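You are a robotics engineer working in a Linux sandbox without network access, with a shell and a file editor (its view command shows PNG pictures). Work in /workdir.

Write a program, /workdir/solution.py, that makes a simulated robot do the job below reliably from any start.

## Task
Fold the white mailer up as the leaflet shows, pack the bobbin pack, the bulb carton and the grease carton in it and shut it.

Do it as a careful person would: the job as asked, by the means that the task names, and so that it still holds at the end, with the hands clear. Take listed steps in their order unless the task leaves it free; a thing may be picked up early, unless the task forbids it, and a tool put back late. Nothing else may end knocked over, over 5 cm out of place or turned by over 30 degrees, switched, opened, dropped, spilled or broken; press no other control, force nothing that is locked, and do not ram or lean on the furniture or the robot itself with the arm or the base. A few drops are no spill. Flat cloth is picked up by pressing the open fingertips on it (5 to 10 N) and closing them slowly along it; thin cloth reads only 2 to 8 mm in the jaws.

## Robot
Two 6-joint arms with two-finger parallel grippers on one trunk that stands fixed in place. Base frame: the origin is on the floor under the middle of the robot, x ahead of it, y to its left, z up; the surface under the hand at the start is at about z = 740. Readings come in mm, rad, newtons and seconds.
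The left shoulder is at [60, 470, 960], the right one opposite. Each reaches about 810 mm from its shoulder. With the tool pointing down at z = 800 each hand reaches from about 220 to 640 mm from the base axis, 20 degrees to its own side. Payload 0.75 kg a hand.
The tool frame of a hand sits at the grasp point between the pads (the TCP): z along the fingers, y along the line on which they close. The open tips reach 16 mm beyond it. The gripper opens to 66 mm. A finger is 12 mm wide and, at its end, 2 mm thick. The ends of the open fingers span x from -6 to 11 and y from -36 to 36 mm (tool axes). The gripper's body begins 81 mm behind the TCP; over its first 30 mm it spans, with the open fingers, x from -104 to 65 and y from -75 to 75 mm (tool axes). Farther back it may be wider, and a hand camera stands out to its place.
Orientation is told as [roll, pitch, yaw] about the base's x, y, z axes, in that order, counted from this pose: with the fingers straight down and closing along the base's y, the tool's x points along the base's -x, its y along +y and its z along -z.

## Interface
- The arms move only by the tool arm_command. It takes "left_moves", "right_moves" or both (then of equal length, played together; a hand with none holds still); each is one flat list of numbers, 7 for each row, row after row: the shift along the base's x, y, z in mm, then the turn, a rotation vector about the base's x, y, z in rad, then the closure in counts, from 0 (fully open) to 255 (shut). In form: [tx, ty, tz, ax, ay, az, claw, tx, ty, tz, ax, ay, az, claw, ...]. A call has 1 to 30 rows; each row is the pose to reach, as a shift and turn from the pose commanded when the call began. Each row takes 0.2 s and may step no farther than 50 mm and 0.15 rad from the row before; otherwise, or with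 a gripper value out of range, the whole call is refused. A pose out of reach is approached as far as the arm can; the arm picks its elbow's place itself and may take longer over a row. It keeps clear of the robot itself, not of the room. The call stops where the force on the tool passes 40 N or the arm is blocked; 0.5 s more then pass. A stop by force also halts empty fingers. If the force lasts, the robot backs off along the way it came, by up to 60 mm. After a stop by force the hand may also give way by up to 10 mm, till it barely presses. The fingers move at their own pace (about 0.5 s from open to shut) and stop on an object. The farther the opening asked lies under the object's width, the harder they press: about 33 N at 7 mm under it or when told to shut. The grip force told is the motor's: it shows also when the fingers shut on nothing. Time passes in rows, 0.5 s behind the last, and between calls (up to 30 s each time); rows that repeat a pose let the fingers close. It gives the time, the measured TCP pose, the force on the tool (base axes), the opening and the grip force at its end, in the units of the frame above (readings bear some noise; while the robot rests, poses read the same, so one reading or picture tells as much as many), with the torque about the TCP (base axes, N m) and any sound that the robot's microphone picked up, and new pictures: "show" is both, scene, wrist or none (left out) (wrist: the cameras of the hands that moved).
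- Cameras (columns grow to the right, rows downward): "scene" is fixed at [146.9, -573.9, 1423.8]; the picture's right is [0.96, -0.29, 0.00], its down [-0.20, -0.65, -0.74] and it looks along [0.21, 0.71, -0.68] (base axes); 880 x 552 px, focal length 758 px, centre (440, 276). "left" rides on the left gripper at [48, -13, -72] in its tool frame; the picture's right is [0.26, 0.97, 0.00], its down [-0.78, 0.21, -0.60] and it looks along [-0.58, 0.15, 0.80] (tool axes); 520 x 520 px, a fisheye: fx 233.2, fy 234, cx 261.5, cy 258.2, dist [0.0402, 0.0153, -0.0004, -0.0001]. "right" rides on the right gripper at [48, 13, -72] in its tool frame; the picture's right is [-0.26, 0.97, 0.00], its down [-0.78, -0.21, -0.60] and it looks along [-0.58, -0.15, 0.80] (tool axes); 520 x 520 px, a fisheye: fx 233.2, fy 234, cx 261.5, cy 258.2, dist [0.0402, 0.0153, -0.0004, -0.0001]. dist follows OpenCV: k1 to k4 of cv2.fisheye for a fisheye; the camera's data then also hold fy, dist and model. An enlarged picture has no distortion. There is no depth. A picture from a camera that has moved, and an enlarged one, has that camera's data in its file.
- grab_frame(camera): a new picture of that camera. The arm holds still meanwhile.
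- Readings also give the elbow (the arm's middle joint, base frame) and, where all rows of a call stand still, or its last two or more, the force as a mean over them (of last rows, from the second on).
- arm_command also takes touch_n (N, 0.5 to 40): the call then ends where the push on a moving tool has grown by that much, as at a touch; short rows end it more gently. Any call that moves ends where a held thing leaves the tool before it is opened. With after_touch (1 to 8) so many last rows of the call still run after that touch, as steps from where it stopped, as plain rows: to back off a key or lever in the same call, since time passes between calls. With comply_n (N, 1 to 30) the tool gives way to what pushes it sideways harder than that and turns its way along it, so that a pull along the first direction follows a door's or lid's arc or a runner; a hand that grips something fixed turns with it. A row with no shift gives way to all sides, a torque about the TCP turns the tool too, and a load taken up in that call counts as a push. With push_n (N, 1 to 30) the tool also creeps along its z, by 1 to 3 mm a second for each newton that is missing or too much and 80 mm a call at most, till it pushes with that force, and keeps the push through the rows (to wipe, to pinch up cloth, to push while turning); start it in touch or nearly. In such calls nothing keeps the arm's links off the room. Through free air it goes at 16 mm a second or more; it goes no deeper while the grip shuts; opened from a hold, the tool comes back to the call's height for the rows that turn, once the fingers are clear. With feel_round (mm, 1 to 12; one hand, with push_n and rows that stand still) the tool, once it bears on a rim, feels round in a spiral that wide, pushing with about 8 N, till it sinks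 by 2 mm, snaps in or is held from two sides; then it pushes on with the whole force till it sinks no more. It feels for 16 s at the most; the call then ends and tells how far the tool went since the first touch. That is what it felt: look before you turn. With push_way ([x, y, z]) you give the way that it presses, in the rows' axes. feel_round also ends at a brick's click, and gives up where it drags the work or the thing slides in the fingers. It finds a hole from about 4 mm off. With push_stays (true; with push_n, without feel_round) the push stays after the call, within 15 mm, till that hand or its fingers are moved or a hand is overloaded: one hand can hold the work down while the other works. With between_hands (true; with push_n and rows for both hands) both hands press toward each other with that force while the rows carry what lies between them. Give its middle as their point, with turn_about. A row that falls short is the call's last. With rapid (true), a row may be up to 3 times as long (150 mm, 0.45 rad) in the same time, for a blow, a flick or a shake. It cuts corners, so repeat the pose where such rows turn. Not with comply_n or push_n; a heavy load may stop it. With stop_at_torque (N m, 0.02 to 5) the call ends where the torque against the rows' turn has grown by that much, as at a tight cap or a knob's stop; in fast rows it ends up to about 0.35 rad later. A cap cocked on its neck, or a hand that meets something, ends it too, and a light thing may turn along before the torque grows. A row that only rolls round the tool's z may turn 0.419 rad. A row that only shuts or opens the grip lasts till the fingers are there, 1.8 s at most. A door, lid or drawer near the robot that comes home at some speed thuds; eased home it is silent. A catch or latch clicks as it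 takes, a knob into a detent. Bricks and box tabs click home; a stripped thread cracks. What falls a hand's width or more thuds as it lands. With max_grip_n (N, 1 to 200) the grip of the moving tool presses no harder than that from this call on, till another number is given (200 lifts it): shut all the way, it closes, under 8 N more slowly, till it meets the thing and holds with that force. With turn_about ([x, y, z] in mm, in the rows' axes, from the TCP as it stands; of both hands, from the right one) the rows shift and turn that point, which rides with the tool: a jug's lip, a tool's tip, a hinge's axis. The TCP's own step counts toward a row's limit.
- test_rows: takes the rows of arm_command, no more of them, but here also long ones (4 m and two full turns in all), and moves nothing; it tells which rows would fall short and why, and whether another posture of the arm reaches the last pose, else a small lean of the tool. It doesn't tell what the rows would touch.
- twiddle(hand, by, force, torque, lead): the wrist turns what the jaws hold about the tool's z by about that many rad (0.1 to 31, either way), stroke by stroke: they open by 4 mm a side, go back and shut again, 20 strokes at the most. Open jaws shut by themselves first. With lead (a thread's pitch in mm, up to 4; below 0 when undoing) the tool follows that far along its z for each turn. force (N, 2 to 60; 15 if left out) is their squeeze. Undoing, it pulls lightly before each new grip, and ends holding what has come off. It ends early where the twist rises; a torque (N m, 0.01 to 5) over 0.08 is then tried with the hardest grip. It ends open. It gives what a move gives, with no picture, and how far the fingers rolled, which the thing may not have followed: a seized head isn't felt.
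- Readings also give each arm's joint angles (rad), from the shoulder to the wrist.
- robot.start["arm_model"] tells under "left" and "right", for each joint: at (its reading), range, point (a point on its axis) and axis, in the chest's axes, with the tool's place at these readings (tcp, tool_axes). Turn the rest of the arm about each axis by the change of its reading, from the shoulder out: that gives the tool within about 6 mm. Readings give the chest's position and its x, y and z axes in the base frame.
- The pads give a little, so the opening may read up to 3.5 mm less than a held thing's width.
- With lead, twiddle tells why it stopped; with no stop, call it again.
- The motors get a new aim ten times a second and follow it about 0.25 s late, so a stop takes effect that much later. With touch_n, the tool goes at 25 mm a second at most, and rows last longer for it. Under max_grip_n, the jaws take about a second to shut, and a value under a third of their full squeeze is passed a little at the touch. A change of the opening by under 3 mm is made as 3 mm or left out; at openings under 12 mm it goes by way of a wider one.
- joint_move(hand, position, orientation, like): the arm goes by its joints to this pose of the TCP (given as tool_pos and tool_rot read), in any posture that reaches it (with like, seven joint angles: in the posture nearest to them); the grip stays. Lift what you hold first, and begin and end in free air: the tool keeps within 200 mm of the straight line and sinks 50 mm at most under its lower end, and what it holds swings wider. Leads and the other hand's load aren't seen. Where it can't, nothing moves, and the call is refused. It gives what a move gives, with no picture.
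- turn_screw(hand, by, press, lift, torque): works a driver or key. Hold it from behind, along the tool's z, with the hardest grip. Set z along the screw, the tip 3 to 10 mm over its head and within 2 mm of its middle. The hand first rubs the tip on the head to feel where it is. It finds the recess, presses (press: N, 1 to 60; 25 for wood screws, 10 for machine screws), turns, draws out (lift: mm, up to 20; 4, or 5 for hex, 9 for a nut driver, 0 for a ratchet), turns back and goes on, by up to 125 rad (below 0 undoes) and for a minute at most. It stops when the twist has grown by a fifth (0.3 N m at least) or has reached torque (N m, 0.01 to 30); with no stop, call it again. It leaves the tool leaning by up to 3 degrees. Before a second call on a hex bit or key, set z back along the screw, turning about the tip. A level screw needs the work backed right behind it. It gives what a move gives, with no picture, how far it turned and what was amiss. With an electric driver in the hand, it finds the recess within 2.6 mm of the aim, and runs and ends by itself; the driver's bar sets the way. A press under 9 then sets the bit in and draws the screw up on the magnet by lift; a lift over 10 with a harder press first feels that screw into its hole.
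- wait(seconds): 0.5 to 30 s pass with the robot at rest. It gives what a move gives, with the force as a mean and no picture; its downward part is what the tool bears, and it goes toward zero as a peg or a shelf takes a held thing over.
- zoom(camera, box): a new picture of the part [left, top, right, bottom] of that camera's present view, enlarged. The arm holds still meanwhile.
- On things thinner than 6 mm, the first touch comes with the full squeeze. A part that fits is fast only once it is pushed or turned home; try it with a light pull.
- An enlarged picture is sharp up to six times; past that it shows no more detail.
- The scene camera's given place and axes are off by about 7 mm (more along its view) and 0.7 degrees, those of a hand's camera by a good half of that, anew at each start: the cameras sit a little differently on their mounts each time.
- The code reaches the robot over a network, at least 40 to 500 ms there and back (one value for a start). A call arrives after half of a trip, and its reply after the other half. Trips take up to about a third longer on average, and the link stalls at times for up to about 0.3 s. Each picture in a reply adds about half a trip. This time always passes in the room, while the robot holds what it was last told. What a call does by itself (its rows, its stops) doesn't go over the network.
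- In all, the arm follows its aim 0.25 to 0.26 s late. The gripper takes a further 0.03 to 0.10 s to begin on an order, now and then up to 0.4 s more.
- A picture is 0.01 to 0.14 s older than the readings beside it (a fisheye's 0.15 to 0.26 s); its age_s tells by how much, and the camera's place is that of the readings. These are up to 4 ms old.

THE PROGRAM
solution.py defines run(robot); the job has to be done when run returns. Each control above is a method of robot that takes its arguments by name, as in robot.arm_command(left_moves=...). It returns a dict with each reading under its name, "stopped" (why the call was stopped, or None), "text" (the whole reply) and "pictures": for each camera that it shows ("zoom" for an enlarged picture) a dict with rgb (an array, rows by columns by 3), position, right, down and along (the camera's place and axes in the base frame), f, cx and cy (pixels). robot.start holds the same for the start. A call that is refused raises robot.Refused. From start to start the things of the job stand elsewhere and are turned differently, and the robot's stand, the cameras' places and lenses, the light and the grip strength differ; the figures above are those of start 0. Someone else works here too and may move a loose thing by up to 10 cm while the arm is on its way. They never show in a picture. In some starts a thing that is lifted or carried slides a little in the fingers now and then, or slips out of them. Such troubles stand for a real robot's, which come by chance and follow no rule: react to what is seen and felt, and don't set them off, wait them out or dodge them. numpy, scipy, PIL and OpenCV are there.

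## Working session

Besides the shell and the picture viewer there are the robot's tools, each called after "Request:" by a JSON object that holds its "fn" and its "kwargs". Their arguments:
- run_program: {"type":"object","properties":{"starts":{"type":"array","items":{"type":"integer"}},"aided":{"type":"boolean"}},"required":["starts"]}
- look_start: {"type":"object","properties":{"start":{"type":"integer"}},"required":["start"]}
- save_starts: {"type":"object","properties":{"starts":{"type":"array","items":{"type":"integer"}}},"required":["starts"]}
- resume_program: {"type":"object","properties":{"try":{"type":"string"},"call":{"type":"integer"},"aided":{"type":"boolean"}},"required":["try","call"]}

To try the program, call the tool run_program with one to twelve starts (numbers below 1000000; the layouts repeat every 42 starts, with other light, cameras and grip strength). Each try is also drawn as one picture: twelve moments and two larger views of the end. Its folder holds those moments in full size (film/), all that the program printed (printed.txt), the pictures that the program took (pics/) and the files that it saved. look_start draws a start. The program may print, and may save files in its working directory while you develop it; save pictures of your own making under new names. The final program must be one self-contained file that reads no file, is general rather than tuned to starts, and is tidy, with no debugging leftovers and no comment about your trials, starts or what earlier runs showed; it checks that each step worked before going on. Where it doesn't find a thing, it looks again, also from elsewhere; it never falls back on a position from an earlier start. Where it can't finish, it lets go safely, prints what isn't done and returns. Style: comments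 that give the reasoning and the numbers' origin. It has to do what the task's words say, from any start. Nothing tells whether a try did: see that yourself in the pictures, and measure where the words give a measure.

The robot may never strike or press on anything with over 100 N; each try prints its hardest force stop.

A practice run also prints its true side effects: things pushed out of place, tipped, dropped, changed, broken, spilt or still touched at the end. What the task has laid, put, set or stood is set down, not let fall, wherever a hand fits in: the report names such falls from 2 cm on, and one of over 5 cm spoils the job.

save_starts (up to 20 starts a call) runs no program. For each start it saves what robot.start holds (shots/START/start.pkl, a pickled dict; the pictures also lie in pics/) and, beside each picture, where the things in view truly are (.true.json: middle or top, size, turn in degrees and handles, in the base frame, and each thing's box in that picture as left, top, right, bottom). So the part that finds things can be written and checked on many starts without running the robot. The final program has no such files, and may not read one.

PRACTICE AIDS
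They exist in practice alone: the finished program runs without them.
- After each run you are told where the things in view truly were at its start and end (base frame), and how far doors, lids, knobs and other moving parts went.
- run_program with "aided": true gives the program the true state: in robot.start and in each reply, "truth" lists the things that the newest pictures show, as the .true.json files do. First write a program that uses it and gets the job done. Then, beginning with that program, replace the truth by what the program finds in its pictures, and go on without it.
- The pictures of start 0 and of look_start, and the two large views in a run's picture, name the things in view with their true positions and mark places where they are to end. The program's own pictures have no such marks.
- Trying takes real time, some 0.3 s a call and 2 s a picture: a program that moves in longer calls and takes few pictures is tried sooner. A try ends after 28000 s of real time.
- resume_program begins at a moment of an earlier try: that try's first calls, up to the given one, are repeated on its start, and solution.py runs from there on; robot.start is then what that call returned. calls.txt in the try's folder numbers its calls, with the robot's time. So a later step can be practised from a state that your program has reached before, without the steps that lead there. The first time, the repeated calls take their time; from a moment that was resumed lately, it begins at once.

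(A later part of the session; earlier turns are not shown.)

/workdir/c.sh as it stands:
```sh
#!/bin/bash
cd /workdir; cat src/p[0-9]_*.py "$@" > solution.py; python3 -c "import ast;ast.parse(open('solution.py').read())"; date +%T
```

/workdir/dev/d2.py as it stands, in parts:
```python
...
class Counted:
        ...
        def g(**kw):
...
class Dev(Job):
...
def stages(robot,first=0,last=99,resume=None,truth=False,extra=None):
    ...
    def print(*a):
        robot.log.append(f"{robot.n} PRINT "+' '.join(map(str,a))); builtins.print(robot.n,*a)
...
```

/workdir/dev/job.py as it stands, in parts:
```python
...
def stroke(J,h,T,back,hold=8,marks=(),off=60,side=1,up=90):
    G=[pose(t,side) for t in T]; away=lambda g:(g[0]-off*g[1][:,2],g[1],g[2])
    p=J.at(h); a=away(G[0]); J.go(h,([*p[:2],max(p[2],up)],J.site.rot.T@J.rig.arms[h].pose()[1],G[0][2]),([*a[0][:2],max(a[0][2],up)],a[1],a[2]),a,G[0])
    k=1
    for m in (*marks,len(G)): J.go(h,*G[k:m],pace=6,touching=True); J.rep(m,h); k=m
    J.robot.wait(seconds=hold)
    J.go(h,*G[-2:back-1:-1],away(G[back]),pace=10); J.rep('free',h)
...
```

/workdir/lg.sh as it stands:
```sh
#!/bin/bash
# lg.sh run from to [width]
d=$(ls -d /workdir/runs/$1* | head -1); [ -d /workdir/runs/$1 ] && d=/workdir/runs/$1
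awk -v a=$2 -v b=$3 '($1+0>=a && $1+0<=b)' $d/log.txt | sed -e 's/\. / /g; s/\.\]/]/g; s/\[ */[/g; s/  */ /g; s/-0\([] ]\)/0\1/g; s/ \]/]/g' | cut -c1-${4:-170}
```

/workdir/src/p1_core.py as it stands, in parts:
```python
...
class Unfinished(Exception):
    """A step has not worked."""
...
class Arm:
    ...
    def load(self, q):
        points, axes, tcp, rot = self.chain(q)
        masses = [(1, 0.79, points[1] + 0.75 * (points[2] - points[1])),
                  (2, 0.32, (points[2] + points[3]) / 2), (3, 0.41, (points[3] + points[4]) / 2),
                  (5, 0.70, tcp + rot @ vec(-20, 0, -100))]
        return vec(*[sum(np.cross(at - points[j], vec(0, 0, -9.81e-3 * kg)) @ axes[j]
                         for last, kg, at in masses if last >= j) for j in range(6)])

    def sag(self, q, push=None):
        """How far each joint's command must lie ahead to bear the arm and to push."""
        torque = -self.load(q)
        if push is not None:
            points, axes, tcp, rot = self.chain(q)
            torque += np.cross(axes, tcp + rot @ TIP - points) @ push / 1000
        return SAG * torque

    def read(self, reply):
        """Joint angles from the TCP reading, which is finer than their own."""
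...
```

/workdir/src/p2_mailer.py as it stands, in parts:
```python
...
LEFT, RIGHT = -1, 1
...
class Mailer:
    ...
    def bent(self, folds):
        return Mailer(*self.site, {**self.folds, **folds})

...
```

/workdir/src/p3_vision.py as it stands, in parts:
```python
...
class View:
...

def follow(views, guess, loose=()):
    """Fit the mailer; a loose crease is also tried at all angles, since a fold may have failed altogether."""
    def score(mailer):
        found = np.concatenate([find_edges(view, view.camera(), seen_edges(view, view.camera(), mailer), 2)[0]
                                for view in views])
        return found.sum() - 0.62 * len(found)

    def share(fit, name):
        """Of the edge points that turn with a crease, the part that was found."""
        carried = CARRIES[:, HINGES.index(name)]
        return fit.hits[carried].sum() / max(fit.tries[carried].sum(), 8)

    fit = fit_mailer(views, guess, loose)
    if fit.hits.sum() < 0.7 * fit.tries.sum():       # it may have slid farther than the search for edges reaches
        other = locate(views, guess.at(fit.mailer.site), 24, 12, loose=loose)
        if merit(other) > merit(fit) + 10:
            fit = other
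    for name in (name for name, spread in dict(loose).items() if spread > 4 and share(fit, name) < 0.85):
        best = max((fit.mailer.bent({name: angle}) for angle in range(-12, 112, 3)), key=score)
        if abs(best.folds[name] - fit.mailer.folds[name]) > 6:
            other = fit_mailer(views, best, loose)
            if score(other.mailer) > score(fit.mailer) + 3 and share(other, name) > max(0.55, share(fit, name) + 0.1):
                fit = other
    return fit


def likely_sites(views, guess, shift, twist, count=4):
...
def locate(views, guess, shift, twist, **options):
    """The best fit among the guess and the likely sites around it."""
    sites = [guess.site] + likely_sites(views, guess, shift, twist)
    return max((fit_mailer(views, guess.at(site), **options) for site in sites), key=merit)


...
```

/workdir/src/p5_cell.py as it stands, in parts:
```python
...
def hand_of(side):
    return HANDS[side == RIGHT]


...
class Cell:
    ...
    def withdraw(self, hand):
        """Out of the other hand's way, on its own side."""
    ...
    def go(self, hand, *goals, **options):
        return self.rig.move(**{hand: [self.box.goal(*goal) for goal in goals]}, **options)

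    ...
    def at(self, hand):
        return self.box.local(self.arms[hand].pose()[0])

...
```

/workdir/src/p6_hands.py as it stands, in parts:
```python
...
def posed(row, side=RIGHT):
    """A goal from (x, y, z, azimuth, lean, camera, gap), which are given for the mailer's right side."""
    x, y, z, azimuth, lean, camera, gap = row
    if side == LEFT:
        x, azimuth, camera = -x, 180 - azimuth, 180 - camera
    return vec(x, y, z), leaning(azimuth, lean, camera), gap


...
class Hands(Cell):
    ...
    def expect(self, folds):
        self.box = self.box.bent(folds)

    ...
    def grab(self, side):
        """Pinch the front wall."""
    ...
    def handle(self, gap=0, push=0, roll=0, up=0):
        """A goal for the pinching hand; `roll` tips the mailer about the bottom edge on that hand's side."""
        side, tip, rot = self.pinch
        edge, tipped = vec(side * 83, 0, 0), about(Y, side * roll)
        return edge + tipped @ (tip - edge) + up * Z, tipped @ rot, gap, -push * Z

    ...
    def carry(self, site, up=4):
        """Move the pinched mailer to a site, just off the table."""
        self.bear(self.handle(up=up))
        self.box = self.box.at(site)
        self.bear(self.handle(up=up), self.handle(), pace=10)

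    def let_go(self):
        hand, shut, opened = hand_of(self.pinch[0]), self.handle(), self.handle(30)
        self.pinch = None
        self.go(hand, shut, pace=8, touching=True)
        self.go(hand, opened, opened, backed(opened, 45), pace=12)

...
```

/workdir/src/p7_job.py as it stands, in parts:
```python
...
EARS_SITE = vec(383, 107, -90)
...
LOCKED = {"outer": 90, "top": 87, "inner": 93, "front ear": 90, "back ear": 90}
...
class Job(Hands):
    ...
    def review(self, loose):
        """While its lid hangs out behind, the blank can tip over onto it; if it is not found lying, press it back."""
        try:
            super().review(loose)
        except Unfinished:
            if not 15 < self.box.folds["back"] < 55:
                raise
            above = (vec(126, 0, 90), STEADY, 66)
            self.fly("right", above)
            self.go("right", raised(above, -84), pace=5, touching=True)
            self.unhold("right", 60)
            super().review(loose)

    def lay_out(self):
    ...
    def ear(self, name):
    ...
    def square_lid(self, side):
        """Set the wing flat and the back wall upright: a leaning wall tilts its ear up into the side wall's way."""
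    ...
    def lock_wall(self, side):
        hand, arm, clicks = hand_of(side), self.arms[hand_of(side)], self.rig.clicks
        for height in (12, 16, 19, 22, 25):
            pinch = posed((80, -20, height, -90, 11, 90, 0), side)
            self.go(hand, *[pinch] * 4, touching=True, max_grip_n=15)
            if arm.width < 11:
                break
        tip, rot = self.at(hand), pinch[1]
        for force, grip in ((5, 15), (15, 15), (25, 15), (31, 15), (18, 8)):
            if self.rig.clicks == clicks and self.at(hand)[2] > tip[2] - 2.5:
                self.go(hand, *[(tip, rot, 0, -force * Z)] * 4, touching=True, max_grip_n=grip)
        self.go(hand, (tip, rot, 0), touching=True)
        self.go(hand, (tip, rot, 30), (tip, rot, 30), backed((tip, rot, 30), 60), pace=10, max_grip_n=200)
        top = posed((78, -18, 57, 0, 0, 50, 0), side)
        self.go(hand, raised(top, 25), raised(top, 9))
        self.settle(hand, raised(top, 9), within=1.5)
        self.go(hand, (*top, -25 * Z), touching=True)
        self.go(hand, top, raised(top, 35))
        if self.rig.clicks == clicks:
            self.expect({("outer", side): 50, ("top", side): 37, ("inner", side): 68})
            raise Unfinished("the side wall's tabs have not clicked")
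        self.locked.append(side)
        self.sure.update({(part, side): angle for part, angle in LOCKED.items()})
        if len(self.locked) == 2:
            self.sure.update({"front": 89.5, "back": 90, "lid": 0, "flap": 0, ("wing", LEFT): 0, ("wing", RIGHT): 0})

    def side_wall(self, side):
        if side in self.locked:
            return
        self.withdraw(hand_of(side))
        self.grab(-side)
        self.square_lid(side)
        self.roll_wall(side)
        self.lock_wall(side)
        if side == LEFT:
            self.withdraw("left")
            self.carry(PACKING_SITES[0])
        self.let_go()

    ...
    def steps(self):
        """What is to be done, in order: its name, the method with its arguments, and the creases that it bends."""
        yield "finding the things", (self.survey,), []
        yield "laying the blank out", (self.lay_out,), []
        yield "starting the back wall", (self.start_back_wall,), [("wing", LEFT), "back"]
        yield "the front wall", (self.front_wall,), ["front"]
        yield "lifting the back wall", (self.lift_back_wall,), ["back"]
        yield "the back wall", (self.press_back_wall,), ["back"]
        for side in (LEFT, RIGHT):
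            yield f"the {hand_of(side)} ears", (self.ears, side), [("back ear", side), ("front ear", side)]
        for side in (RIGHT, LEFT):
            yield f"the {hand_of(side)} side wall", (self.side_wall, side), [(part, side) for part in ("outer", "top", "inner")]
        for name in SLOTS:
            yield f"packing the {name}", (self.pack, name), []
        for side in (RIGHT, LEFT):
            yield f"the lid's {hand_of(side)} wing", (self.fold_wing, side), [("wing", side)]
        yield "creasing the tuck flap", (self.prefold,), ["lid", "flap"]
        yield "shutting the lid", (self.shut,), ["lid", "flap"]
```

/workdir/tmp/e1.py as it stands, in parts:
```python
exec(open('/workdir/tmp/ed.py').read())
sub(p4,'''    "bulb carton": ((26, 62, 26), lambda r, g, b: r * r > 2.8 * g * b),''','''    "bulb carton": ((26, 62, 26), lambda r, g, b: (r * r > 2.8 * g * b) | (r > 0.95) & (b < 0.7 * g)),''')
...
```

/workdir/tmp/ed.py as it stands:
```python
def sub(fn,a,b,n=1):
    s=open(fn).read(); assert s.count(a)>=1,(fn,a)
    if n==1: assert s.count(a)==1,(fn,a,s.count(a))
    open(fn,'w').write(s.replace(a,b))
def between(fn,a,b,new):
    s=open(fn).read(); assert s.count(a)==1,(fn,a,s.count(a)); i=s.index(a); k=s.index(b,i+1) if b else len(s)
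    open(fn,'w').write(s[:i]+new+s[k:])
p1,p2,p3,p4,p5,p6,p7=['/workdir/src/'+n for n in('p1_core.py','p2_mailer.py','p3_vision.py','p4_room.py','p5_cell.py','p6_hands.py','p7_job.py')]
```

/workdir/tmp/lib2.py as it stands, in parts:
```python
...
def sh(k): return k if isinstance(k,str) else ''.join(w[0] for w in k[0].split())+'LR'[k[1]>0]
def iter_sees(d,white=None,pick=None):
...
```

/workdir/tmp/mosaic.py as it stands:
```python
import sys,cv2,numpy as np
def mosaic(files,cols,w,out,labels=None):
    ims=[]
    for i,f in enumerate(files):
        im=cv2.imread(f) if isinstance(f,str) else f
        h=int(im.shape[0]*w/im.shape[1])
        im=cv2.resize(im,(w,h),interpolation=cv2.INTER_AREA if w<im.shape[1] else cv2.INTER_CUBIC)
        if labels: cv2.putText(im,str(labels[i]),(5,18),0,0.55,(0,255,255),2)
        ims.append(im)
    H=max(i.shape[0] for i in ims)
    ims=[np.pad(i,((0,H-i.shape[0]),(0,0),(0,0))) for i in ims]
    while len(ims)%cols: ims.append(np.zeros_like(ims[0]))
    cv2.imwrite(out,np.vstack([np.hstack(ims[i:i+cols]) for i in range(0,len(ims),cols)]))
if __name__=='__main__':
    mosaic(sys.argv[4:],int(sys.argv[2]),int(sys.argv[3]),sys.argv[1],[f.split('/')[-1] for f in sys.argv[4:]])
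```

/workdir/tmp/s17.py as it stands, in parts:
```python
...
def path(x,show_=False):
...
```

```bash
cd /workdir && ./lg.sh 099_start16 418 554 200 | sed -E 's/ (front|feL|beL|wL)[-0-9]+//g' | grep -E "roll_wall|SEE|PRINT|lock_wall.*g[0-9] F|carry|!" | awk '!/lock_wall/ || !(c++%4)' | cut -c1-150
```

```text
421 SEE grab err [0.2 -2.8 0.1] feR82/66 oR69/1 tR20/1 iR60/0
434 SEE square_lid err [2.6 -1.4 0] feR82/66 oR68/1 tR20/1 iR60/0
437 carry l[-30 -58.2 49.4] g2 F[4 4 -7] [-3 0 1] t5 back87 feR66 beR86
438 carry l[-33.2 -61.8 40.4] g2 F[1 0 5] [-6 4 1] t0 back87 feR66 beR86
439 roll_wall r[219.7 -4.2 101.2] g8 F[-5 7 -5] [-7 4 1] t0 back87 feR66 beR86
440 roll_wall r[235.2 -15.2 90] g0 F[-4 6 -3] [-7 4 1] t0 back87 feR66 beR86
440 SEE roll_wall err [-4.5 6.2 2] feR82/66 oR68/1 tR20/1 iR60/0
442 roll_wall l[-34.5 -49.4 62.1] g2 F[6 6 -5] [4 -5 -2] t12 back86 oL5 tL2 feR66 beR86
443 roll_wall r[208.7 -13.7 32.4] g0 F[4 -5 4] [4 -4 -2] t12 back86 oL5 tL2 feR66 beR86
444 roll_wall r[179.5 -10.4 35.9] g0 F[8 -7 4] [5 -2 -2] t12 back86 oL5 tL2 feR66 beR86
445 roll_wall l[-26.1 -46.5 40.3] g2 F[-6 -3 13] r[155.7 -11.1 48] g0 F[2 1 -6] [10 -5 -1] t0 back86 tL2 feR68 beR86 oR19 tR42 iR13
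446 roll_wall r[112.1 -21.2 60.6] g58 F[12 -7 2] [10 -5 -1] t0 back86 tL2 feR68 beR86 oR13 tR73 iR6
447 roll_wall r[70.2 -17.6 16.3] g29 F[11 -5 6] [10 -5 -1] t0 back86 tL2 feR110 beR110 oR4 tR157 iR11
448 lock_wall r[77.7 -18.2 16.5] g5 F[-13 7 0] [11 -6 -2] t0 back85 tL2 feR104 beR104 tR156 iR13
452 lock_wall r[78.3 -18.6 15.2] g5 F[10 -4 23] [10 -6 -2] t0 back85 tL2 feR104 beR104 tR156 iR13
457 lock_wall r[78.9 -18.2 64.8] g0 F[-5 3 -3] [7 -11 -3] t0 back84 tL2 feR82 beR86 oR5 tR94
461 lock_wall r[80.4 -17.5 92.8] g0 F[0 0 -5] [7 -11 -3] t0 back84 tL2 feR68 beR86 oR5 tR94
461 PRINT Trying again: the side wall's tabs have not clicked.
467 SEE review err [-1.7 -1.3 -0.5]/88 feR82/68 oR77/5 tR21/94 iR43/1
476 SEE grab err [5.1 -0.9 1.3]/88 feR81/68 oR77/5 tR21/94 iR43/1
489 SEE square_lid err [-0.8 0.8 -0.1]/88 feR81/69 oR77/5 tR21/94 iR43/1
492 carry l[-30.2 -55.4 43.2] g2 F[2 2 -7] [0 0 1] t3 back88 feR69 beR86 oR5 tR94
493 carry l[-28.1 -55 38.4] g2 F[-4 -6 5] [0 -2 1] t1 back87 feR69 beR86 oR5 tR94
494 roll_wall r[216.7 -5 102.2] g7 F[-5 7 -4] [2 -3 1] t1 back87 feR69 beR86 oR5 tR94
495 roll_wall r[234.2 -14.9 89.4] g0 F[-4 6 -4] [2 -3 1] t1 back87 feR69 beR86 oR5 tR94
495 SEE roll_wall err [5.3 -41.6 -1.5]/88 feR81/69 oR77/5 tR21/94 iR43/1
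496 PRINT Trying again: the mailer has moved.
502 SEE review err [-1.9 -1.3 -0.2]/88 feR82/69 oR78/5 tR20/94 iR43/1
511 SEE grab err [4.9 -0.4 1.8]/88 feR81/69 oR78/5 tR20/94 iR42/1
524 SEE square_lid err [-1.3 2.2 -0.2]/89 feR81/69 oR77/5 tR20/94 iR42/1
527 carry l[-27 -55.3 45.6] g2 F[3 2 -6] [0 -2 0] t3 back88 feR69 beR86 oR5 tR94
528 carry l[-25 -53 39.8] g2 F[-5 -5 4] [2 -4 1] t0 back87 feR69 beR86 oR5 tR94
529 roll_wall r[216.3 0.4 102.5] g10 F[-5 8 -4] [4 -5 1] t0 back87 feR69 beR86 oR5 tR94
530 roll_wall r[235.4 -16.7 90.8] g0 F[-5 6 -5] [4 -5 1] t0 back87 feR69 beR86 oR5 tR94
530 SEE roll_wall err [7.7 -19.6 -5.5]/88 feR81/69 oR77/5 tR20/94 iR42/1
532 roll_wall l[-53.4 -71.8 58.3] g2 F[5 5 -4] [-13 24 5] t12 back86 oL6 tL3 feR69 beR86 oR5 tR94
533 roll_wall r[208.4 -13.8 33.3] g0 F[4 -5 5] [-13 23 5] t12 back86 oL6 tL3 feR69 beR86 oR5 tR94
534 roll_wall r[173.6 -14.5 36.3] g0 F[6 -5 3] [-13 24 5] t12 back86 oL6 tL3 feR69 beR86 oR5 tR94
535 roll_wall l[-44.4 -68.9 39.4] g2 F[-2 -2 10] r[149.9 -14 51] g0 F[1 -1 -5] [-10 21 5] t0 back86 tL3 feR69 beR86 oR5 tR94
536 roll_wall r[109.3 -21 61.5] g57 F[10 -5 1] [-10 21 5] t0 back86 tL3 feR69 beR86 oR5 tR94
537 roll_wall r[67.7 -19.5 16.4] g32 F[12 -5 5] [-10 21 5] t0 back86 tL3 feR99 beR99 tR156 iR5
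551 lock_wall r[78.7 -19.4 65.4] g0 F[10 -4 1] [-12 16 3] t0 back85 tL3 feR82 beR86 tR94
554 PRINT UNFINISHED the side wall's tabs have not clicked
554 PRINT 1:61 2:157 3:204 4:257 5:285 6:303 7:340 8:365 back85 tL3 feR82 beR86 tR94
```

```bash
cd /workdir && cat > tmp/t55.py <<'E'
import re,glob,numpy as np
R=[]
for d in sorted(glob.glob('/workdir/runs/09[2-9]_start*')):
    try: L=open(d+'/log.txt').read().split('\n')
    except: continue
    for i,l in enumerate(L):
        m=re.match(r'(\d+) lock_wall ([lr])\[(.*?)\] g(\d+) F\[(.*?)\] \[(.*?)\]',l)
        if m:
            p=np.array(m[3].split(),float); F=np.array(m[5].split(),float); e=np.array(m[6].split(),float); S=m[2].upper()
            if m[4]=='0' and p[2]<62 and F[2]>10:
                s=1 if S=='R' else -1; t=re.search(f' t{S}(\\d+)',L[i+1]); t0=re.search(f' t{S}(\\d+)',L[i-1])
                R.append((round(s*(p[0]+e[1]),1),round(s*p[0],1),p[2],F[2],int(t0[1]) if t0 else 0,int(t[1]) if t else 0,S,d.split('/')[-1]))
for r in sorted(R): print(*r)
E
python3 tmp/t55.py
```

```text
73.6 77.6 55.1 19.0 80 89 R 095_start19
74.2 78.2 56.7 21.0 0 91 R 094_start10
74.3 76.3 56.8 19.0 0 89 R 093_start4
74.6 78.6 55.8 23.0 0 88 R 093_start1
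75.0 77.0 57.8 19.0 47 44 R 094_start3
75.1 78.1 55.2 20.0 80 87 R 097_start6
75.6 79.6 55.3 18.0 80 88 R 097_start14
75.7 78.7 56.5 18.0 0 88 R 094_start3
75.8 77.8 55.5 19.0 0 87 R 092_start4
76.1 79.1 55.7 17.0 80 87 R 095_start29
76.3 79.3 55.7 18.0 80 88 R 097_start13
76.5 78.5 54.9 22.0 80 87 R 099_start11
76.8 78.8 55.7 20.0 0 86 R 095_start40
77.0 79.0 56.4 19.0 80 87 R 095_start8
77.1 78.1 58.1 22.0 80 88 L 099_start15
77.7 77.7 55.2 20.0 0 87 R 094_start31
77.7 78.7 56.0 21.0 80 87 R 095_start41
77.8 78.8 56.6 19.0 80 88 L 099_start17
77.8 78.8 57.2 24.0 80 88 L 097_start20
78.0 79.0 56.4 19.0 80 89 R 099_start18
78.0 80.0 55.6 20.0 80 87 R 099_start17
78.3 79.3 57.5 20.0 80 89 R 095_start12
78.6 77.6 57.1 20.0 0 88 R 094_start38
79.1 79.1 56.8 19.0 80 88 R 099_start5
79.2 80.2 56.7 20.0 0 87 L 093_start7
79.3 80.3 55.6 20.0 0 87 L 094_start10
79.5 78.5 56.5 23.0 81 87 L 099_start5
79.5 80.5 56.3 21.0 80 86 L 095_start29
79.8 80.8 56.3 24.0 80 87 L 095_start40
79.9 80.9 55.7 20.0 80 86 R 097_start20
80.0 79.0 55.9 21.0 81 86 L 097_start6
80.1 77.1 56.8 19.0 0 87 R 097_start37
80.7 80.7 55.8 21.0 80 86 L 095_start41
81.0 80.0 56.6 22.0 80 87 L 095_start8
81.2 81.2 55.8 17.0 81 81 L 097_start37
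81.3 80.3 56.1 21.0 80 87 R 099_start15
81.4 80.4 55.7 21.0 80 80 L 099_start18
81.5 81.5 55.7 20.0 0 81 L 097_start14
81.6 80.6 56.7 18.0 0 82 R 096_start37
81.9 80.9 55.4 21.0 81 81 L 095_start12
82.2 80.2 56.0 21.0 80 84 L 096_start37
82.3 80.3 56.2 20.0 81 82 L 097_start13
82.7 79.7 56.7 19.0 80 85 L 099_start11
82.7 81.7 56.1 19.0 80 80 L 095_start19
```

```bash
cd /workdir && cat > tmp/t56.py <<'E'
from lib2 import *
for d in sorted(glob.glob('/workdir/runs/09[3-9]_start*')):
    o=[]
    for k,s in ((8,1),(9,-1)):
        if os.path.exists(d+f'/{k}.pkl'):
            P=pickle.load(open(d+f'/{k}.pkl','rb'))
            for e in('front ear','back ear'): o.append(f"{P['box'][1][e,s]:.0f}/{P['truth']['white mailer '+hand_of(s)+' '+e]['now']:.0f}")
            o.append(f"o{P['box'][1]['outer',s]:.0f}")
    if o: print(d.split('/')[-1],*o)
E
python3 tmp/t56.py
```

```text
093_start0 82/81 88/85 o-0 86/86 84/83 o-0
093_start1 86/84 87/84 o1 84/84 83/82 o-1
093_start2 82/81 86/85 o-0 84/84 84/84 o-1
093_start4 79/83 89/85 o0 82/84 83/83 o-0
093_start7 81/81 87/87 o-1 82/85 87/84 o-1
094_start10 82/82 88/88 o-1 83/85 83/83 o-0
094_start3 81/81 88/85 o-1 80/84 81/81 o-0
094_start31 81/81 88/84 o-1 82/85 83/82 o-1
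094_start36 79/82 88/85 o-0 81/84 82/82 o-0
094_start38 82/82 89/86 o-1 82/85 83/83 o-1
095_start12 82/82 87/84 o-1 82/85 81/81 o-0
095_start19 81/84 90/87 o-1 83/86 86/85 o-0
095_start29 78/82 89/86 o-0 81/85 84/83 o-0
095_start40 81/80 84/84 o-0 82/85 81/81 o-1
095_start41 83/82 87/87 o-0 81/84 83/82 o0
095_start8 83/83 90/86 o-1 82/85 82/82 o-1
096_start13 83/83 85/84 o-1
096_start14 80/79 87/84 o-1
096_start20 80/80 87/84 o0
096_start22 79/82 85/85 o-1
096_start26 81/81 86/86 o-1
096_start30 81/81 87/86 o-1
096_start37 83/83 86/86 o-1 84/84 81/81 o-0
097_start13 81/80 85/85 o-1 82/84 83/82 o-0
097_start14 83/83 88/85 o-1 85/84 84/83 o-0
097_start20 79/82 84/84 o-0 84/86 81/81 o-1
097_start37 82/81 87/86 o-1 81/84 83/83 o-0
097_start6 78/82 85/85 o-0 80/84 83/83 o-1
099_start11 81/81 87/84 o-1 82/85 83/82 o-0
099_start15 83/83 89/86 o-1 84/87 85/84 o-0
099_start16 82/82 90/86 o-0
099_start17 81/81 88/85 o-1 84/85 85/84 o-1
099_start18 82/81 88/85 o-1 82/85 82/83 o-1
099_start5 81/81 92/88 o-1 85/85 85/84 o0
```

```bash
cd /workdir && cat > tmp/e2.py <<'E'
exec(open('/workdir/tmp/ed.py').read())
sub(p3,'''def follow(views, guess, loose=()):''','''def follow(views, guess, loose=(), afresh=True):''')
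sub(p3,'''    for name in (name for name, spread in dict(loose).items() if spread > 4 and share(fit, name) < 0.85):
''','''    doubted = [name for name, spread in dict(loose).items() if spread > 4]
    for name in (name for name in doubted if share(fit, name) < 0.85):
''')
sub(p3,'''                fit = other
    return fit


def likely_sites''','''                fit = other
    lost = [name for name in doubted if share(fit, name) < 0.55]
    if afresh and len(lost) > 1:         # creases in a row mislead each other's search: start them again from flat
        other = follow(views, fit.mailer.bent(dict.fromkeys(lost, 0)), loose, afresh=False)
        if score(other.mailer) > score(fit.mailer) + 10:
            fit = other
    return fit


def likely_sites''')
sub(p7,'''                      pace=5, touching=True)
        self.go(hand, *stroke[3:6]''','''                      pace=5, touching=True)
        if self.at(other)[2] > self.handle()[0][2] + 4.5:
            raise Unfinished("the front wall has slid in the fingers")
        self.go(hand, *stroke[3:6]''')
sub(p7,'''            if arm.width < 11:
                break
''','''            if arm.width < 11:
                break
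        if arm.width < 6.5:
            raise Unfinished("the side wall has not rolled over its ears")
''')
sub(p7,'top = posed((78, -18, 57','top = posed((76, -18, 57')
sub(p7,'''        self.grab(-side)
        self.square_lid(side)
''','''        self.grab(-side)
        for name in (("back ear", side), ("front ear", side)):
            if self.box.folds[name] < 75 and self.box.folds["outer", side] < 15:
                self.carry(EARS_SITE)
                self.ear(name)
        self.square_lid(side)
''')
sub(p7,'''(self.side_wall, side), [(part, side) for part in ("outer", "top", "inner")]''','''(self.side_wall, side), [(part, side) for part in LOCKED]''')
E
python3 tmp/e2.py; cat > tmp/t57.py <<'E'
from lib2 import *
for run in sys.argv[1:]:
  for e in iter_sees(run,pick=lambda e:e['tag']=='review'):
    V=e['V'][:2]; G=e['G']; side=RIGHT
    L=dict.fromkeys([(p,side) for p in LOCKED],15); t=time.time()
    f=follow(V,locate(V,G,132,42,loose=L).mailer,L)
    print(run,e['n'],f.mailer.site-e['T'].site,int(f.hits.sum()),int(f.tries.sum()),' '.join(f"{sh(k)}{G.folds[k]:.0f}>{f.mailer.folds[k]:.0f}/{e['T'].folds[k]:.0f}" for k in L),round(time.time()-t))
E
timeout 500 python3 tmp/t57.py 099_start16; grep -h "roll_wall l\[.* r\[" runs/09[3-9]_start*/log.txt | sed -E 's/\[ */[/g; s/  +/ /g' | awk '{print}' | python3 -c "
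import sys,re
z=[]
for l in sys.stdin:
    m=re.findall(r'[lr]\[(.*?)\] g(\d+)',l)
    for p,g in m:
        if 1<=int(g)<=4: z.append(float(p.split()[2]))
print(sorted(z))"
```

```text
099_start16 412 [-1.3 -1.  -0.1] 730 774 oR50>1/1 tR37>1/1 iR68>-1/0 feR82>66/66 beR89>88/86 6
099_start16 467 [-1.6 -1.5 -0.4] 857 912 oR50>2/5 tR37>95/94 iR68>3/1 feR82>74/68 beR88>87/86 7
099_start16 502 [-1.8 -1.7 -0. ] 858 904 oR77>3/5 tR21>96/94 iR43>2/1 feR81>-1/69 beR87>88/86 8
[35.5, 36.7, 37.3, 37.5, 37.5, 37.5, 38.0, 38.1, 38.3, 38.4, 38.4, 38.4, 38.4, 38.4, 38.4, 38.4, 38.5, 38.6, 38.6, 38.7, 38.7, 38.7, 38.8, 38.8, 38.8, 38.8, 38.8, 39.0, 39.0, 39.1, 39.1, 39.1, 39.2, 39.2, 39.2, 39.2, 39.2, 39.3, 39.4, 39.4, 39.4, 39.5, 39.6, 39.7, 39.7, 39.9, 40.1, 40.1, 40.1, 40.2, 40.3, 40.5, 40.7, 40.8, 41.0, 41.3, 43.7, 46.5, 51.2]
```

```bash
cd /workdir && grep -E "roll_wall l\[.* r\[" runs/09[3-9]_start*/log.txt | grep -E " (43\.7|51\.2)\] g[1-4] " | cut -c1-60; for x in $(grep -E "roll_wall l\[.* r\[" runs/09[3-9]_start*/log.txt | grep -E " (43\.7|51\.2)\] g[1-4] " | sed -E 's/runs\/([^/]*)\/log.txt:([0-9]+).*/\1:\2/'); do r=${x%:*}; n=${x#*:}; echo $r; ./lg.sh $r $((n-8)) $((n+4)) 220 | sed -E 's/ (front|wL|wR|back)[-0-9]+//g' | cut -c1-170; done
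```

```text
runs/093_start7/log.txt:393 roll_wall l[-155.1  -12.4   52.5
runs/097_start37/log.txt:453 roll_wall l[-154.9  -11.2   51.
093_start7
385 carry r[34.8 -59.5 44.5] g2 F[-8 6 -6] [-5 -5 0] t1 feL85 beL84 feR90 beR90 oR90 tR81 iR98
386 carry r[30.1 -61.6 44] g2 F[3 -3 12] [-7 0 1] t0 feL85 beL84 feR90 beR90 oR90 tR81 iR98
387 roll_wall l[-228.6 -7.3 96.8] g5 F[1 6 -4] [-7 0 1] t0 feL85 beL84 feR90 beR90 oR90 tR81 iR98
388 roll_wall l[-234.6 -15.8 90.2] g0 F[2 5 -2] [-7 0 1] t0 feL85 beL84 feR90 beR90 oR90 tR81 iR98
388 SEE roll_wall err [-2.6 1.2 -1] lid-3/1/0 feR82/90 tR90/81 iR90/98
390 roll_wall r[43.2 -50.6 58.3] g2 F[-8 6 -7] [5 -5 1] t11 feL85 beL84 feR90 beR90 oR90 tR81 iR98
391 roll_wall l[-207.5 -12.1 32.5] g0 F[-3 -4 5] [5 -5 1] t11 feL85 beL84 feR90 beR90 oR90 tR81 iR98
392 roll_wall l[-177.3 -13.7 39.1] g0 F[-2 -1 -6] [6 -6 1] t11 feL85 beL84 oL2 feR90 beR90 oR90 tR81 iR98
393 roll_wall l[-155.1 -12.4 52.5] g0 F[-4 0 -3] r[35.5 -45.3 43.7] g2 F[5 -2 13] [9 -4 1] t0 feL85 beL84 oL33 tL10 iL9 feR90 beR90 oR90 tR81 iR98
394 roll_wall l[-112.2 -18.7 60.6] g58 F[-7 -4 2] [9 -2 2] t4 feL89 beL89 oL88 tL7 iL3 feR90 beR90 oR90 tR81 iR98
395 roll_wall l[-69 -17.8 14.9] g31 F[-5 -3 7] [9 -3 2] t0 feL90 beL90 oL90 tL99 iL58 feR90 beR90 oR90 tR81 iR98
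396 lock_wall l[-75.2 -22.5 15.2] g18 F[8 3 1] [5 1 2] t1 feL89 beL89 oL89 tL79 iL89 feR90 beR90 oR90 tR81 iR98
397 lock_wall l[-79.4 -23.4 14.9] g9 F[10 4 -5] [4 1 2] t1 feL90 beL90 oL90 tL71 iL109 feR90 beR90 oR90 tR81 iR98
097_start37
445 carry r[33.3 -57.4 41.4] g2 F[-6 4 -6] [-4 0 0] t1 feL84 beL83 feR89 beR90 oR90 tR87 iR92
446 carry r[32.1 -55.2 38.7] g2 F[0 -1 7] [0 1 0] t0 feL84 beL83 feR89 beR90 oR90 tR87 iR92
447 roll_wall l[-228.5 -9.5 98] g4 F[2 5 -3] [0 1 -1] t0 feL84 beL83 feR89 beR90 oR90 tR87 iR92
448 roll_wall l[-235.6 -14 90.4] g1 F[1 4 0] [0 1 -1] t0 feL84 beL83 feR89 beR90 oR90 tR87 iR92
448 SEE roll_wall err [-0.2 0.9 0.2] 
450 JUMP white mailer [-2 -3 26] to [384.0, 58.0, 768.0]
450 roll_wall r[43.6 -55.4 57.6] g2 F[-8 6 -7] [-2 -4 1] t12 feL84 beL83 feR89 beR90 oR90 tR87 iR92
451 roll_wall l[-206.2 -15.7 32.6] g1 F[-1 -4 5] [-2 -4 1] t12 feL84 beL83 feR89 beR90 oR90 tR87 iR92
452 roll_wall l[-176.9 -13.4 39.2] g1 F[-2 -1 -6] [-1 -4 1] t12 feL84 beL83 feR89 beR90 oR90 tR87 iR92
453 JUMP white mailer [3 1 -26] to [388.0, 59.0, 742.0]
453 roll_wall l[-154.9 -11.2 51.2] g1 F[-2 0 -6] r[36.2 -52.9 38.4] g2 F[-1 1 8] [2 -3 0] t0 feL84 beL84 oL36 tL9 iL8 feR89 beR90 oR90 tR87 iR92
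454 roll_wall l[-111.9 -16.9 61.3] g58 F[-7 -4 2] [0 -3 1] t4 feL89 beL89 oL88 tL5 iL4 feR90 beR90 oR90 tR87 iR93
455 roll_wall l[-68.6 -18.8 14.8] g29 F[-6 -4 4] [1 -4 0] t0 feL90 beL90 oL90 tL99 iL58 feR89 beR90 oR90 tR86 iR93
456 lock_wall l[-73.2 -23.3 14.6] g21 F[10 2 0] [-3 -1 1] t0 feL89 beL89 oL89 tL88 iL75 feR89 beR90 oR90 tR86 iR93
457 lock_wall l[-79.3 -23.9 15.2] g9 F[6 0 -3] [-3 -1 1] t1 feL90 beL90 oL90 tL71 iL109 feR90 beR90 oR90 tR86 iR93
```

```bash
cd /workdir && sed -i 's/self.handle()\[0\]\[2\] + 4.5/self.handle()[0][2] + 6/' src/p7_job.py && cat > dev/r.py <<'E'
def sync(J):
    for a in J.arms.values():
        a.read(J.robot.start); a.lag=np.zeros(6); a.order=a.q+a.sag(a.q); a.aim=a.q.copy(); a.push=np.zeros(3); a.gap=a.width
    J.robot.n=412; J.expect({('outer',1):50,('top',1):37,('inner',1):68})
    J.review(dict.fromkeys([(p,1) for p in LOCKED],15))
    J.side_wall(RIGHT)
    J.withdraw('left'); J.grab(RIGHT); J.carry(EARS_SITE); J.ear(('back ear',LEFT)); J.ear(('front ear',LEFT)); J.let_go()
def run(robot): stages(robot,9,10,'/workdir/runs/099_start16/8.pkl',extra=sync)
E
./c.sh dev/d2.py dev/r.py
```

```text
14:09:01
```

Request:
{"fn": "resume_program", "kwargs": {"try": "099_start16", "call": 412, "aided": true}}

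```text
start 16: the program ran to its end; ended at 1601 s after 147 calls; force stops 0; side effects: none; picture: runs/100_start16/film.png
truly, at the start (base frame, mm): white mailer middle [266.0, 178.0, 741.0], turned -87.0 degrees; bobbin pack middle [482.0, -83.0, 748.0], turned 7.0 degrees; white mailer inside top [270.0, 178.0, 743.0], turned -87.0 degrees; bulb carton middle [283.0, -160.0, 753.0], turned -14.0 degrees; grease carton middle [396.0, -179.0, 750.0], turned 144.0 degrees; white mailer back wall middle [346.0, 182.0, 741.0], turned to -0.0 degrees (shut 90.0, open 0.0); white mailer lid middle [425.0, 186.0, 741.0], turned to -0.0 degrees (shut 90.0, open 0.0); white mailer left lid wing middle [421.0, 277.0, 741.0], turned to 0.0 degrees (shut 90.0, open 0.0); white mailer left back ear middle [339.0, 285.0, 741.0], turned to 0.0 degrees (shut 90.0, open 0.0); white mailer right lid wing middle [431.0, 95.0, 741.0], turned to 0.0 degrees (shut 90.0, open 0.0); white mailer right back ear middle [350.0, 79.0, 741.0], turned to 0.0 degrees (shut 90.0, open 0.0); white mailer tuck flap middle [500.0, 190.0, 741.0], turned to -0.0 degrees (shut 90.0, open 0.0); white mailer left outer wall middle [260.0, 288.0, 741.0], turned to -0.0 degrees (shut 90.0, open 0.0); white mailer right outer wall middle [272.0, 68.0, 741.0], turned to -0.0 degrees (shut 90.0, open 0.0); white mailer right inner wall middle [275.0, 9.0, 741.0], turned to 0.0 degrees (shut 90.0, open 0.0); white mailer left wall top middle [259.0, 318.0, 741.0], turned to 0.0 degrees (shut 90.0, open 0.0)
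truly, at the end (base frame, mm): white mailer middle [367.0, 57.0, 741.0], turned -56.0 degrees; bobbin pack middle [485.0, -219.0, 748.0], turned 120.0 degrees; white mailer inside top [370.0, 59.0, 743.0], turned -56.0 degrees; bulb carton middle [283.0, -160.0, 753.0], turned -14.0 degrees; grease carton middle [396.0, -179.0, 750.0], turned 144.0 degrees; white mailer right wall top middle [412.0, -10.0, 795.0], turned to 88.8 degrees (shut 90.0, open 0.0); white mailer right inner wall middle [410.0, -7.0, 769.0], turned to 90.5 degrees (shut 90.0, open 0.0); white mailer right outer wall middle [414.0, -13.0, 768.0], turned to 89.5 degrees (shut 90.0, open 0.0); white mailer front wall middle [322.0, 26.0, 768.0], turned to 89.2 degrees (shut 90.0, open 0.0); white mailer right lid wing middle [463.0, 11.0, 848.0], turned to -0.3 degrees (shut 90.0, open 0.0); white mailer lid middle [412.0, 87.0, 847.0], turned to 0.6 degrees (shut 90.0, open 0.0); white mailer back wall middle [412.0, 87.0, 768.0], turned to 89.5 degrees (shut 90.0, open 0.0); white mailer tuck flap middle [412.0, 87.0, 922.0], turned to 0.0 degrees (shut 90.0, open 0.0); white mailer left wall top middle [322.0, 123.0, 795.0], turned to 86.1 degrees (shut 90.0, open 0.0); white mailer left front ear middle [297.0, 106.0, 767.0], turned to 89.5 degrees (shut 90.0, open 0.0); white mailer left inner wall middle [325.0, 120.0, 769.0], turned to 93.1 degrees (shut 90.0, open 0.0)
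truly, parts that move: white mailer back wall turns from 90 (shut) to 0 (open) degrees: -0 at the start, -0 to 148.2 on the way, 89.5 at the end; white mailer lid turns from 90 (shut) to 0 (open) degrees: -0 at the start, -1.7 to 6.5 on the way, 0.6 at the end; white mailer left lid wing turns from 90 (shut) to 0 (open) degrees: 0 at the start, -16.5 to 89.2 on the way, -0.6 at the end; white mailer left back ear turns from 90 (shut) to 0 (open) degrees: 0 at the start, -27.8 to 140.8 on the way, 89.5 at the end; white mailer right lid wing turns from 90 (shut) to 0 (open) degrees: 0 at the start, -0.4 to 0.9 on the way, -0.3 at the end; white mailer right back ear turns from 90 (shut) to 0 (open) degrees: 0 at the start, -27.8 to 145.8 on the way, 89.5 at the end; white mailer tuck flap turns from 90 (shut) to 0 (open) degrees: -0 at the start, -0 to 0.1 on the way, 0 at the end; white mailer left outer wall turns from 90 (shut) to 0 (open) degrees: -0 at the start, -0.2 to 90.5 on the way, 89.5 at the end
559 10:559 front89 back90 feL90 beL90 oL90 tL86 iL93 feR89 beR90 oR90 tR89 iR90
```

```bash
cd /workdir && ./lg.sh 100_start16 412 559 220 | grep -E "^[0-9]+ (ear|SEE|!|PRINT)" | sed -E 's/ (front|wL|wR|back)[-0-9]+//g; s/ oR90 tR89 iR90//' | cut -c1-140
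```

```text
412 SEE review err [-2.1 -2.3 -0.2]/86 feR73/66
421 SEE grab err [0.1 -3.7 -0.1] feR73/66
431 ear r[145.8 -67.6 88.4] g49 F[10 -5 1] [2 1 2] t0 feL86 beL82 feR66 beR86
432 ear r[111 -68.7 73.1] g46 F[11 -5 2] [2 0 2] t0 feL86 beL82 feR66 beR86
432 SEE ear err [-1.2 -0.6 -0.9] feR71/66
435 ear r[107.4 -58.2 12.6] g46 F[11 -6 4] [2 2 1] t0 feL86 beL82 feR105 beR86
436 ear r[40.6 -31.5 17.6] g30 F[15 -10 3] [2 2 1] t0 feL86 beL82 feR148 beR86
438 ear r[91.8 -27.3 77.4] g30 F[-12 8 -4] [3 2 1] t0 feL86 beL82 feR88 beR86
438 SEE ear err [-1.1 -1 -1] 
446 SEE square_lid err [0.6 -0.8 -0.9] 
452 SEE roll_wall err [-1.1 -0.9 -0.5] 
465 ! click, click 
478 SEE grab err [-1.1 -0.3 -0.7] 
488 ear l[-173.4 63.8 77.6] g11 F[-2 -8 3] [0 2 1] t0 feL86 beL82 feR89 beR89 oR89 tR89 iR90
489 ear l[-152.6 85.9 55.6] g0 F[-2 -8 4] [0 2 1] t0 feL86 beL82 feR89 beR89 oR89 tR89 iR90
489 SEE ear err [-0.6 -0.9 -0.8] 
492 ear l[-113 86.3 9.6] g0 F[-3 -8 5] [1 2 1] t0 feL86 beL82 feR89 beR89 oR89 tR89 iR90
493 ear l[-66.3 22.8 19.2] g0 F[2 5 -3] [1 2 1] t0 feL86 beL122 feR89 beR89 oR89 tR89 iR90
494 ear l[-55 28.6 19.9] g0 F[2 6 -6] [2 1 0] t0 feL86 beL139 feR89 beR89 oR89 tR89 iR90
496 ear l[-139.7 17.1 65.4] g0 F[3 7 -7] [3 1 0] t0 feL86 beL83 feR89 beR89 oR89 tR89 iR90
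496 SEE ear err [-0.6 -0.7 -0.4] 
499 ear l[-150.5 -95.2 56.6] g0 F[1 6 -6] [1 1 0] t0 feL86 beL83 feR89 beR89 oR89 tR89 iR90
499 SEE ear err [0.2 -1.8 -0.1] 
502 ear l[-113.8 -81 11] g0 F[-4 -4 5] [0 2 0] t0 feL86 beL83 feR89 beR89 oR89 tR89 iR90
503 ear l[-56.6 -28.6 16.3] g0 F[-4 -3 6] [0 2 0] t0 feL147 beL83 feR89 beR89 oR89 tR89 iR90
505 ear l[-137.9 -42.7 60.1] g0 F[3 6 -6] [0 3 0] t0 feL88 beL83 feR89 beR89 oR89 tR89 iR90
505 SEE ear err [0.1 -2.7 0.2] 
512 SEE grab err [-1 -2 0] 
527 SEE square_lid err [1.4 -1.4 -0.1] 
533 SEE roll_wall err [-2.3 1.8 -0.6] 
546 ! click, click 
559 PRINT 10:559 feL90 beL90 oL90 tL86 iL93 feR89 beR90
```

```bash
cd /workdir && sed -n 1,60p src/p2_mailer.py; cat c.sh; awk 'length>130' src/*.py | wc -l;  awk 'length>120' src/*.py | wc -l; python3 -m pyflakes --version; python3 -m pycodestyle --version; cat tmp/dry.py | head -60
```

```text
# ---------------------------------------------------------------- the mailer

TABLE = 740.0
CARD = 3.0
LEFT, RIGHT = -1, 1


def mirrored(half):
    return half + [(-x, y) for x, y in half[::-1]]


# The flat blank, traced from rectified pictures: x to its right, y toward its lid, from the middle of its bottom.
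# name: (the panel it hangs on, a point of its crease, the way it points when flat, outline anticlockwise)
PANELS = {
    "base": (None, (0, 0), None, mirrored([(83.3, -54), (83.3, 54)])),
    "front": ("base", (0, -54), -Y, mirrored([(0, -95.5), (7.4, -98.6), (10.5, -106), (80, -106), (80, -54)])),
    "back": ("base", (0, 54), Y, mirrored([(80, 54), (80, 107)])),
    "lid": ("back", (0, 107), Y, mirrored([(72.3, 107), (72.3, 211.5)])),
    "flap": ("lid", (0, 211.5), Y, mirrored([(67.3, 211.5), (67.3, 236), (65.6, 244.4), (60.9, 251.6), (53.7, 256.3),
                                             (45.3, 258)])),
}
EAR = [(80, 56.5), (126, 56.5), (129.3, 60), (129.3, 88), (104.5, 102.2), (80, 104.2)]
for _side in (LEFT, RIGHT):
    for _name, _parent, _x, _outline in [
            ("front ear", "front", 80, [(x, -y) for x, y in EAR[::-1]]),
            ("back ear", "back", 80, EAR),
            ("outer", "base", 83.3, [(83.3, -55), (136.4, -55), (136.4, 55), (83.3, 55)]),
            ("top", ("outer", _side), 136.4, [(136.4, -51.2), (143.1, -51.2), (143.1, 51.2), (136.4, 51.2)]),
            ("inner", ("top", _side), 143.1, [(143.1, -51), (193.4, -47.6), (193.4, -38), (196.2, -38), (196.2, -18),
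                                              (193.4, -18), (193.4, 18), (196.2, 18), (196.2, 38), (193.4, 38),
                                              (193.4, 47.6), (143.1, 51)]),
            ("wing", "lid", 72.3, [(72.3, 109.3), (80, 110.3), (88.5, 114.7), (100, 126), (108.7, 138.6), (115.7, 154),
                                   (115.7, 189.4), (72.3, 204.2)])]:
        PANELS[_name, _side] = (_parent, (_side * _x, 0), _side * X, [(_side * x, y) for x, y in _outline[::_side]])
NAMES = list(PANELS)
HINGES = NAMES[1:]
FLAT = dict.fromkeys(HINGES, 0.1)        # how far the creases of the unfolded blank may be off


def title(name):
    return f"{'left' if name[1] == LEFT else 'right'} {name[0]} panel" if isinstance(name, tuple) else f"{name} panel"


def lineage(name):
    return [] if name is None else [name] + lineage(PANELS[name][0])


CARRIES = np.array([[hinge in lineage(name) for hinge in HINGES] for name in NAMES])
GRID, CORNER = 0.5, vec(-200, -110)      # a chart of the blank that tells which panel a point is on
CHART = np.full((750, 800), -1, np.int32)
for _k, _panel in enumerate(PANELS.values()):
    cv2.fillPoly(CHART, [np.round((np.array(_panel[3]) - CORNER) / GRID).astype(np.int32)], _k)


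def panel_at(points):
    cells = np.round((points - CORNER) / GRID).clip(0, (799, 749)).astype(int)
    return CHART[cells[..., 1], cells[..., 0]]

#!/bin/bash
cd /workdir; cat src/p[0-9]_*.py "$@" > solution.py; python3 -c "import ast;ast.parse(open('solution.py').read())"; date +%T
5
33
"""Kinematic dry run of the whole job: margins to joint limits, span, room."""
from lib2 import *
import collections
LIM=dict(lim=10,span=8,q5=16,room=-3)
class Dry(Job):
    def __init__(s,n,seed,noise=1):
        super().__init__(FakeRobot(n)); s.r=r=np.random.default_rng(seed); s.noise=noise; s.rec=collections.defaultdict(lambda:dict()); s.robot.wait=lambda **k:None; s.calls=0; s.acts=[]; s.info={}
        T=things(n); t=T['white mailer']; s.box=Mailer(*t['centre'][:2],t['yaw']); s.T=T
        for a in s.arms.values(): a.offsets=np.radians(r.normal(size=6)*(1,.6,.6,2,2,2))*noise
        s.rig.move=s.move; s.rig.settle=lambda **k:None; s.rig.reply={h+'_torque':[0,0,0] for h in HANDS}; s.rig.look=lambda h:None; s.watch=True
    def move(s,pace=28,touching=False,**o):
        paths={h:(o[h] if isinstance(o[h],list) else [o[h]]) for h in HANDS if h in o}
        fr=sys._getframe(1)
        while fr.f_code.co_name in('move','go','settle','fly','travel','sweep','bear','<listcomp>','unhold'): fr=fr.f_back
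        tag=s.tag+':'+fr.f_code.co_name; free=sys._getframe(1).f_code.co_name=='travel'
        plans=s.rig.plan(paths,pace,touching); s.calls+=1
        for h,steps in plans.items():
            a=s.arms[h]; room=s.gauge(h,['mailer',*s.cartons]) if s.watch else None
            for q,gap,push in steps[::-3]:
                m=dict(lim=np.degrees(min((q-a.limits[:,0]).min(),(a.limits[:,1]-q).min())),span=600-a.span(q))
                if not free: m['q5']=np.degrees(q[4])
                if room: m['room']=room(q,gap)
                R=s.rec[tag+':'+h[0]]
                for k,v in m.items():
                    if v<R.get(k,1e9):
                        R[k]=v
                        if v<LIM[k]: s.info[tag+':'+h[0],k]=f"q{np.degrees(q).round()}@{s.box.local(a.pose(q)[0]).round()} {s.box.site.round()}"+(why(s,h,Goal(*a.pose(q),gap),1,['mailer',*s.cartons]) if k=='room' else '')
            a.q=a.aim=steps[-1][0]; a.gap=steps[-1][1]; a.width=max(a.gap,2.5); a.push=steps[-1][2]
        if fr.f_code.co_name=='lock_wall': s.rig.clicks+=2
        return True
    def see(s,*h,loose=(),search=0):
        b=s.box; s.box=b.at(b.site+s.r.normal(size=3)*(1.2,1.2,.6)*s.noise).bent({k:b.folds[k]+s.r.normal()*3*s.noise for k in loose})
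        if s.pinch: side,tip,rot=s.pinch; s.pinch=side,s.box.local(b.world(tip)),s.box.rot.T@b.rot@rot
    def portray(s,count=7): pass
    def holds(s,h,c): return True
    def find_cartons(s,names,views=()):
        for n in names if len(names)==1 else (): s.cartons[n]=s.cartons[n]._replace(x=s.last[0],y=s.last[1])
    def haul(s,h,l,there): s.last=(there.x,there.y); s.acts.append(f'{s.tag}H{h[0]}-{there.name[:3]}'); return super().haul(h,l,there)
    def shift(s,h,g,there): s.acts.append(f'{s.tag}S{h[0]}-{there.name[:3]}'); return super().shift(h,g,there)
    def carry(s,site,up=4):
        if 9<int(s.tag)<13: s.acts.append(f'{s.tag}C{site[1]:.0f}')
        return super().carry(site,up)
    def put(s,a,g): s.last=g.tip; return super().put(a,g)
    def survey(s):
        import lay; s.table=lay.table(s.n); s.cartons=lay.cartons(s.n); s.lookout()
    def go_all(s,last=99):
        global fit_carton
        import lib2; lib2.fit_carton=lambda v,name,floor=740:(s.cartons[name],1)
        for k,(name,step,cr) in list(enumerate(s.steps()))[:last]:
            s.tag=str(k); step[0](*step[1:])
def dry(n,seed,last=99,noise=1):
    J=Dry(n,seed,noise); J.n=n; err=''
    try: J.go_all(last)
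    except Unfinished as e: err=f'{J.tag}: {e}'
    return J,err
if __name__=='__main__':
    verbose='-v' in sys.argv
    for n in map(int,[a for a in sys.argv[1:] if a!='-v']):
        t0=time.time(); J,err=dry(n,n)
        print(n,J.calls,f'{time.time()-t0:.0f}s',err,'|',' '.join(('\n   ' if verbose else '')+f"{t} {k}{v:.0f}"+(' '+J.info[t,k].replace('. ',' ').replace('  ',' ') if verbose else '') for t,m in J.rec.items() for k,v in m.items() if v<LIM[k] and 'nip_wing' not in t),flush=True)
python3.13: No module named pyflakes
python3.13: No module named pycodestyle
```

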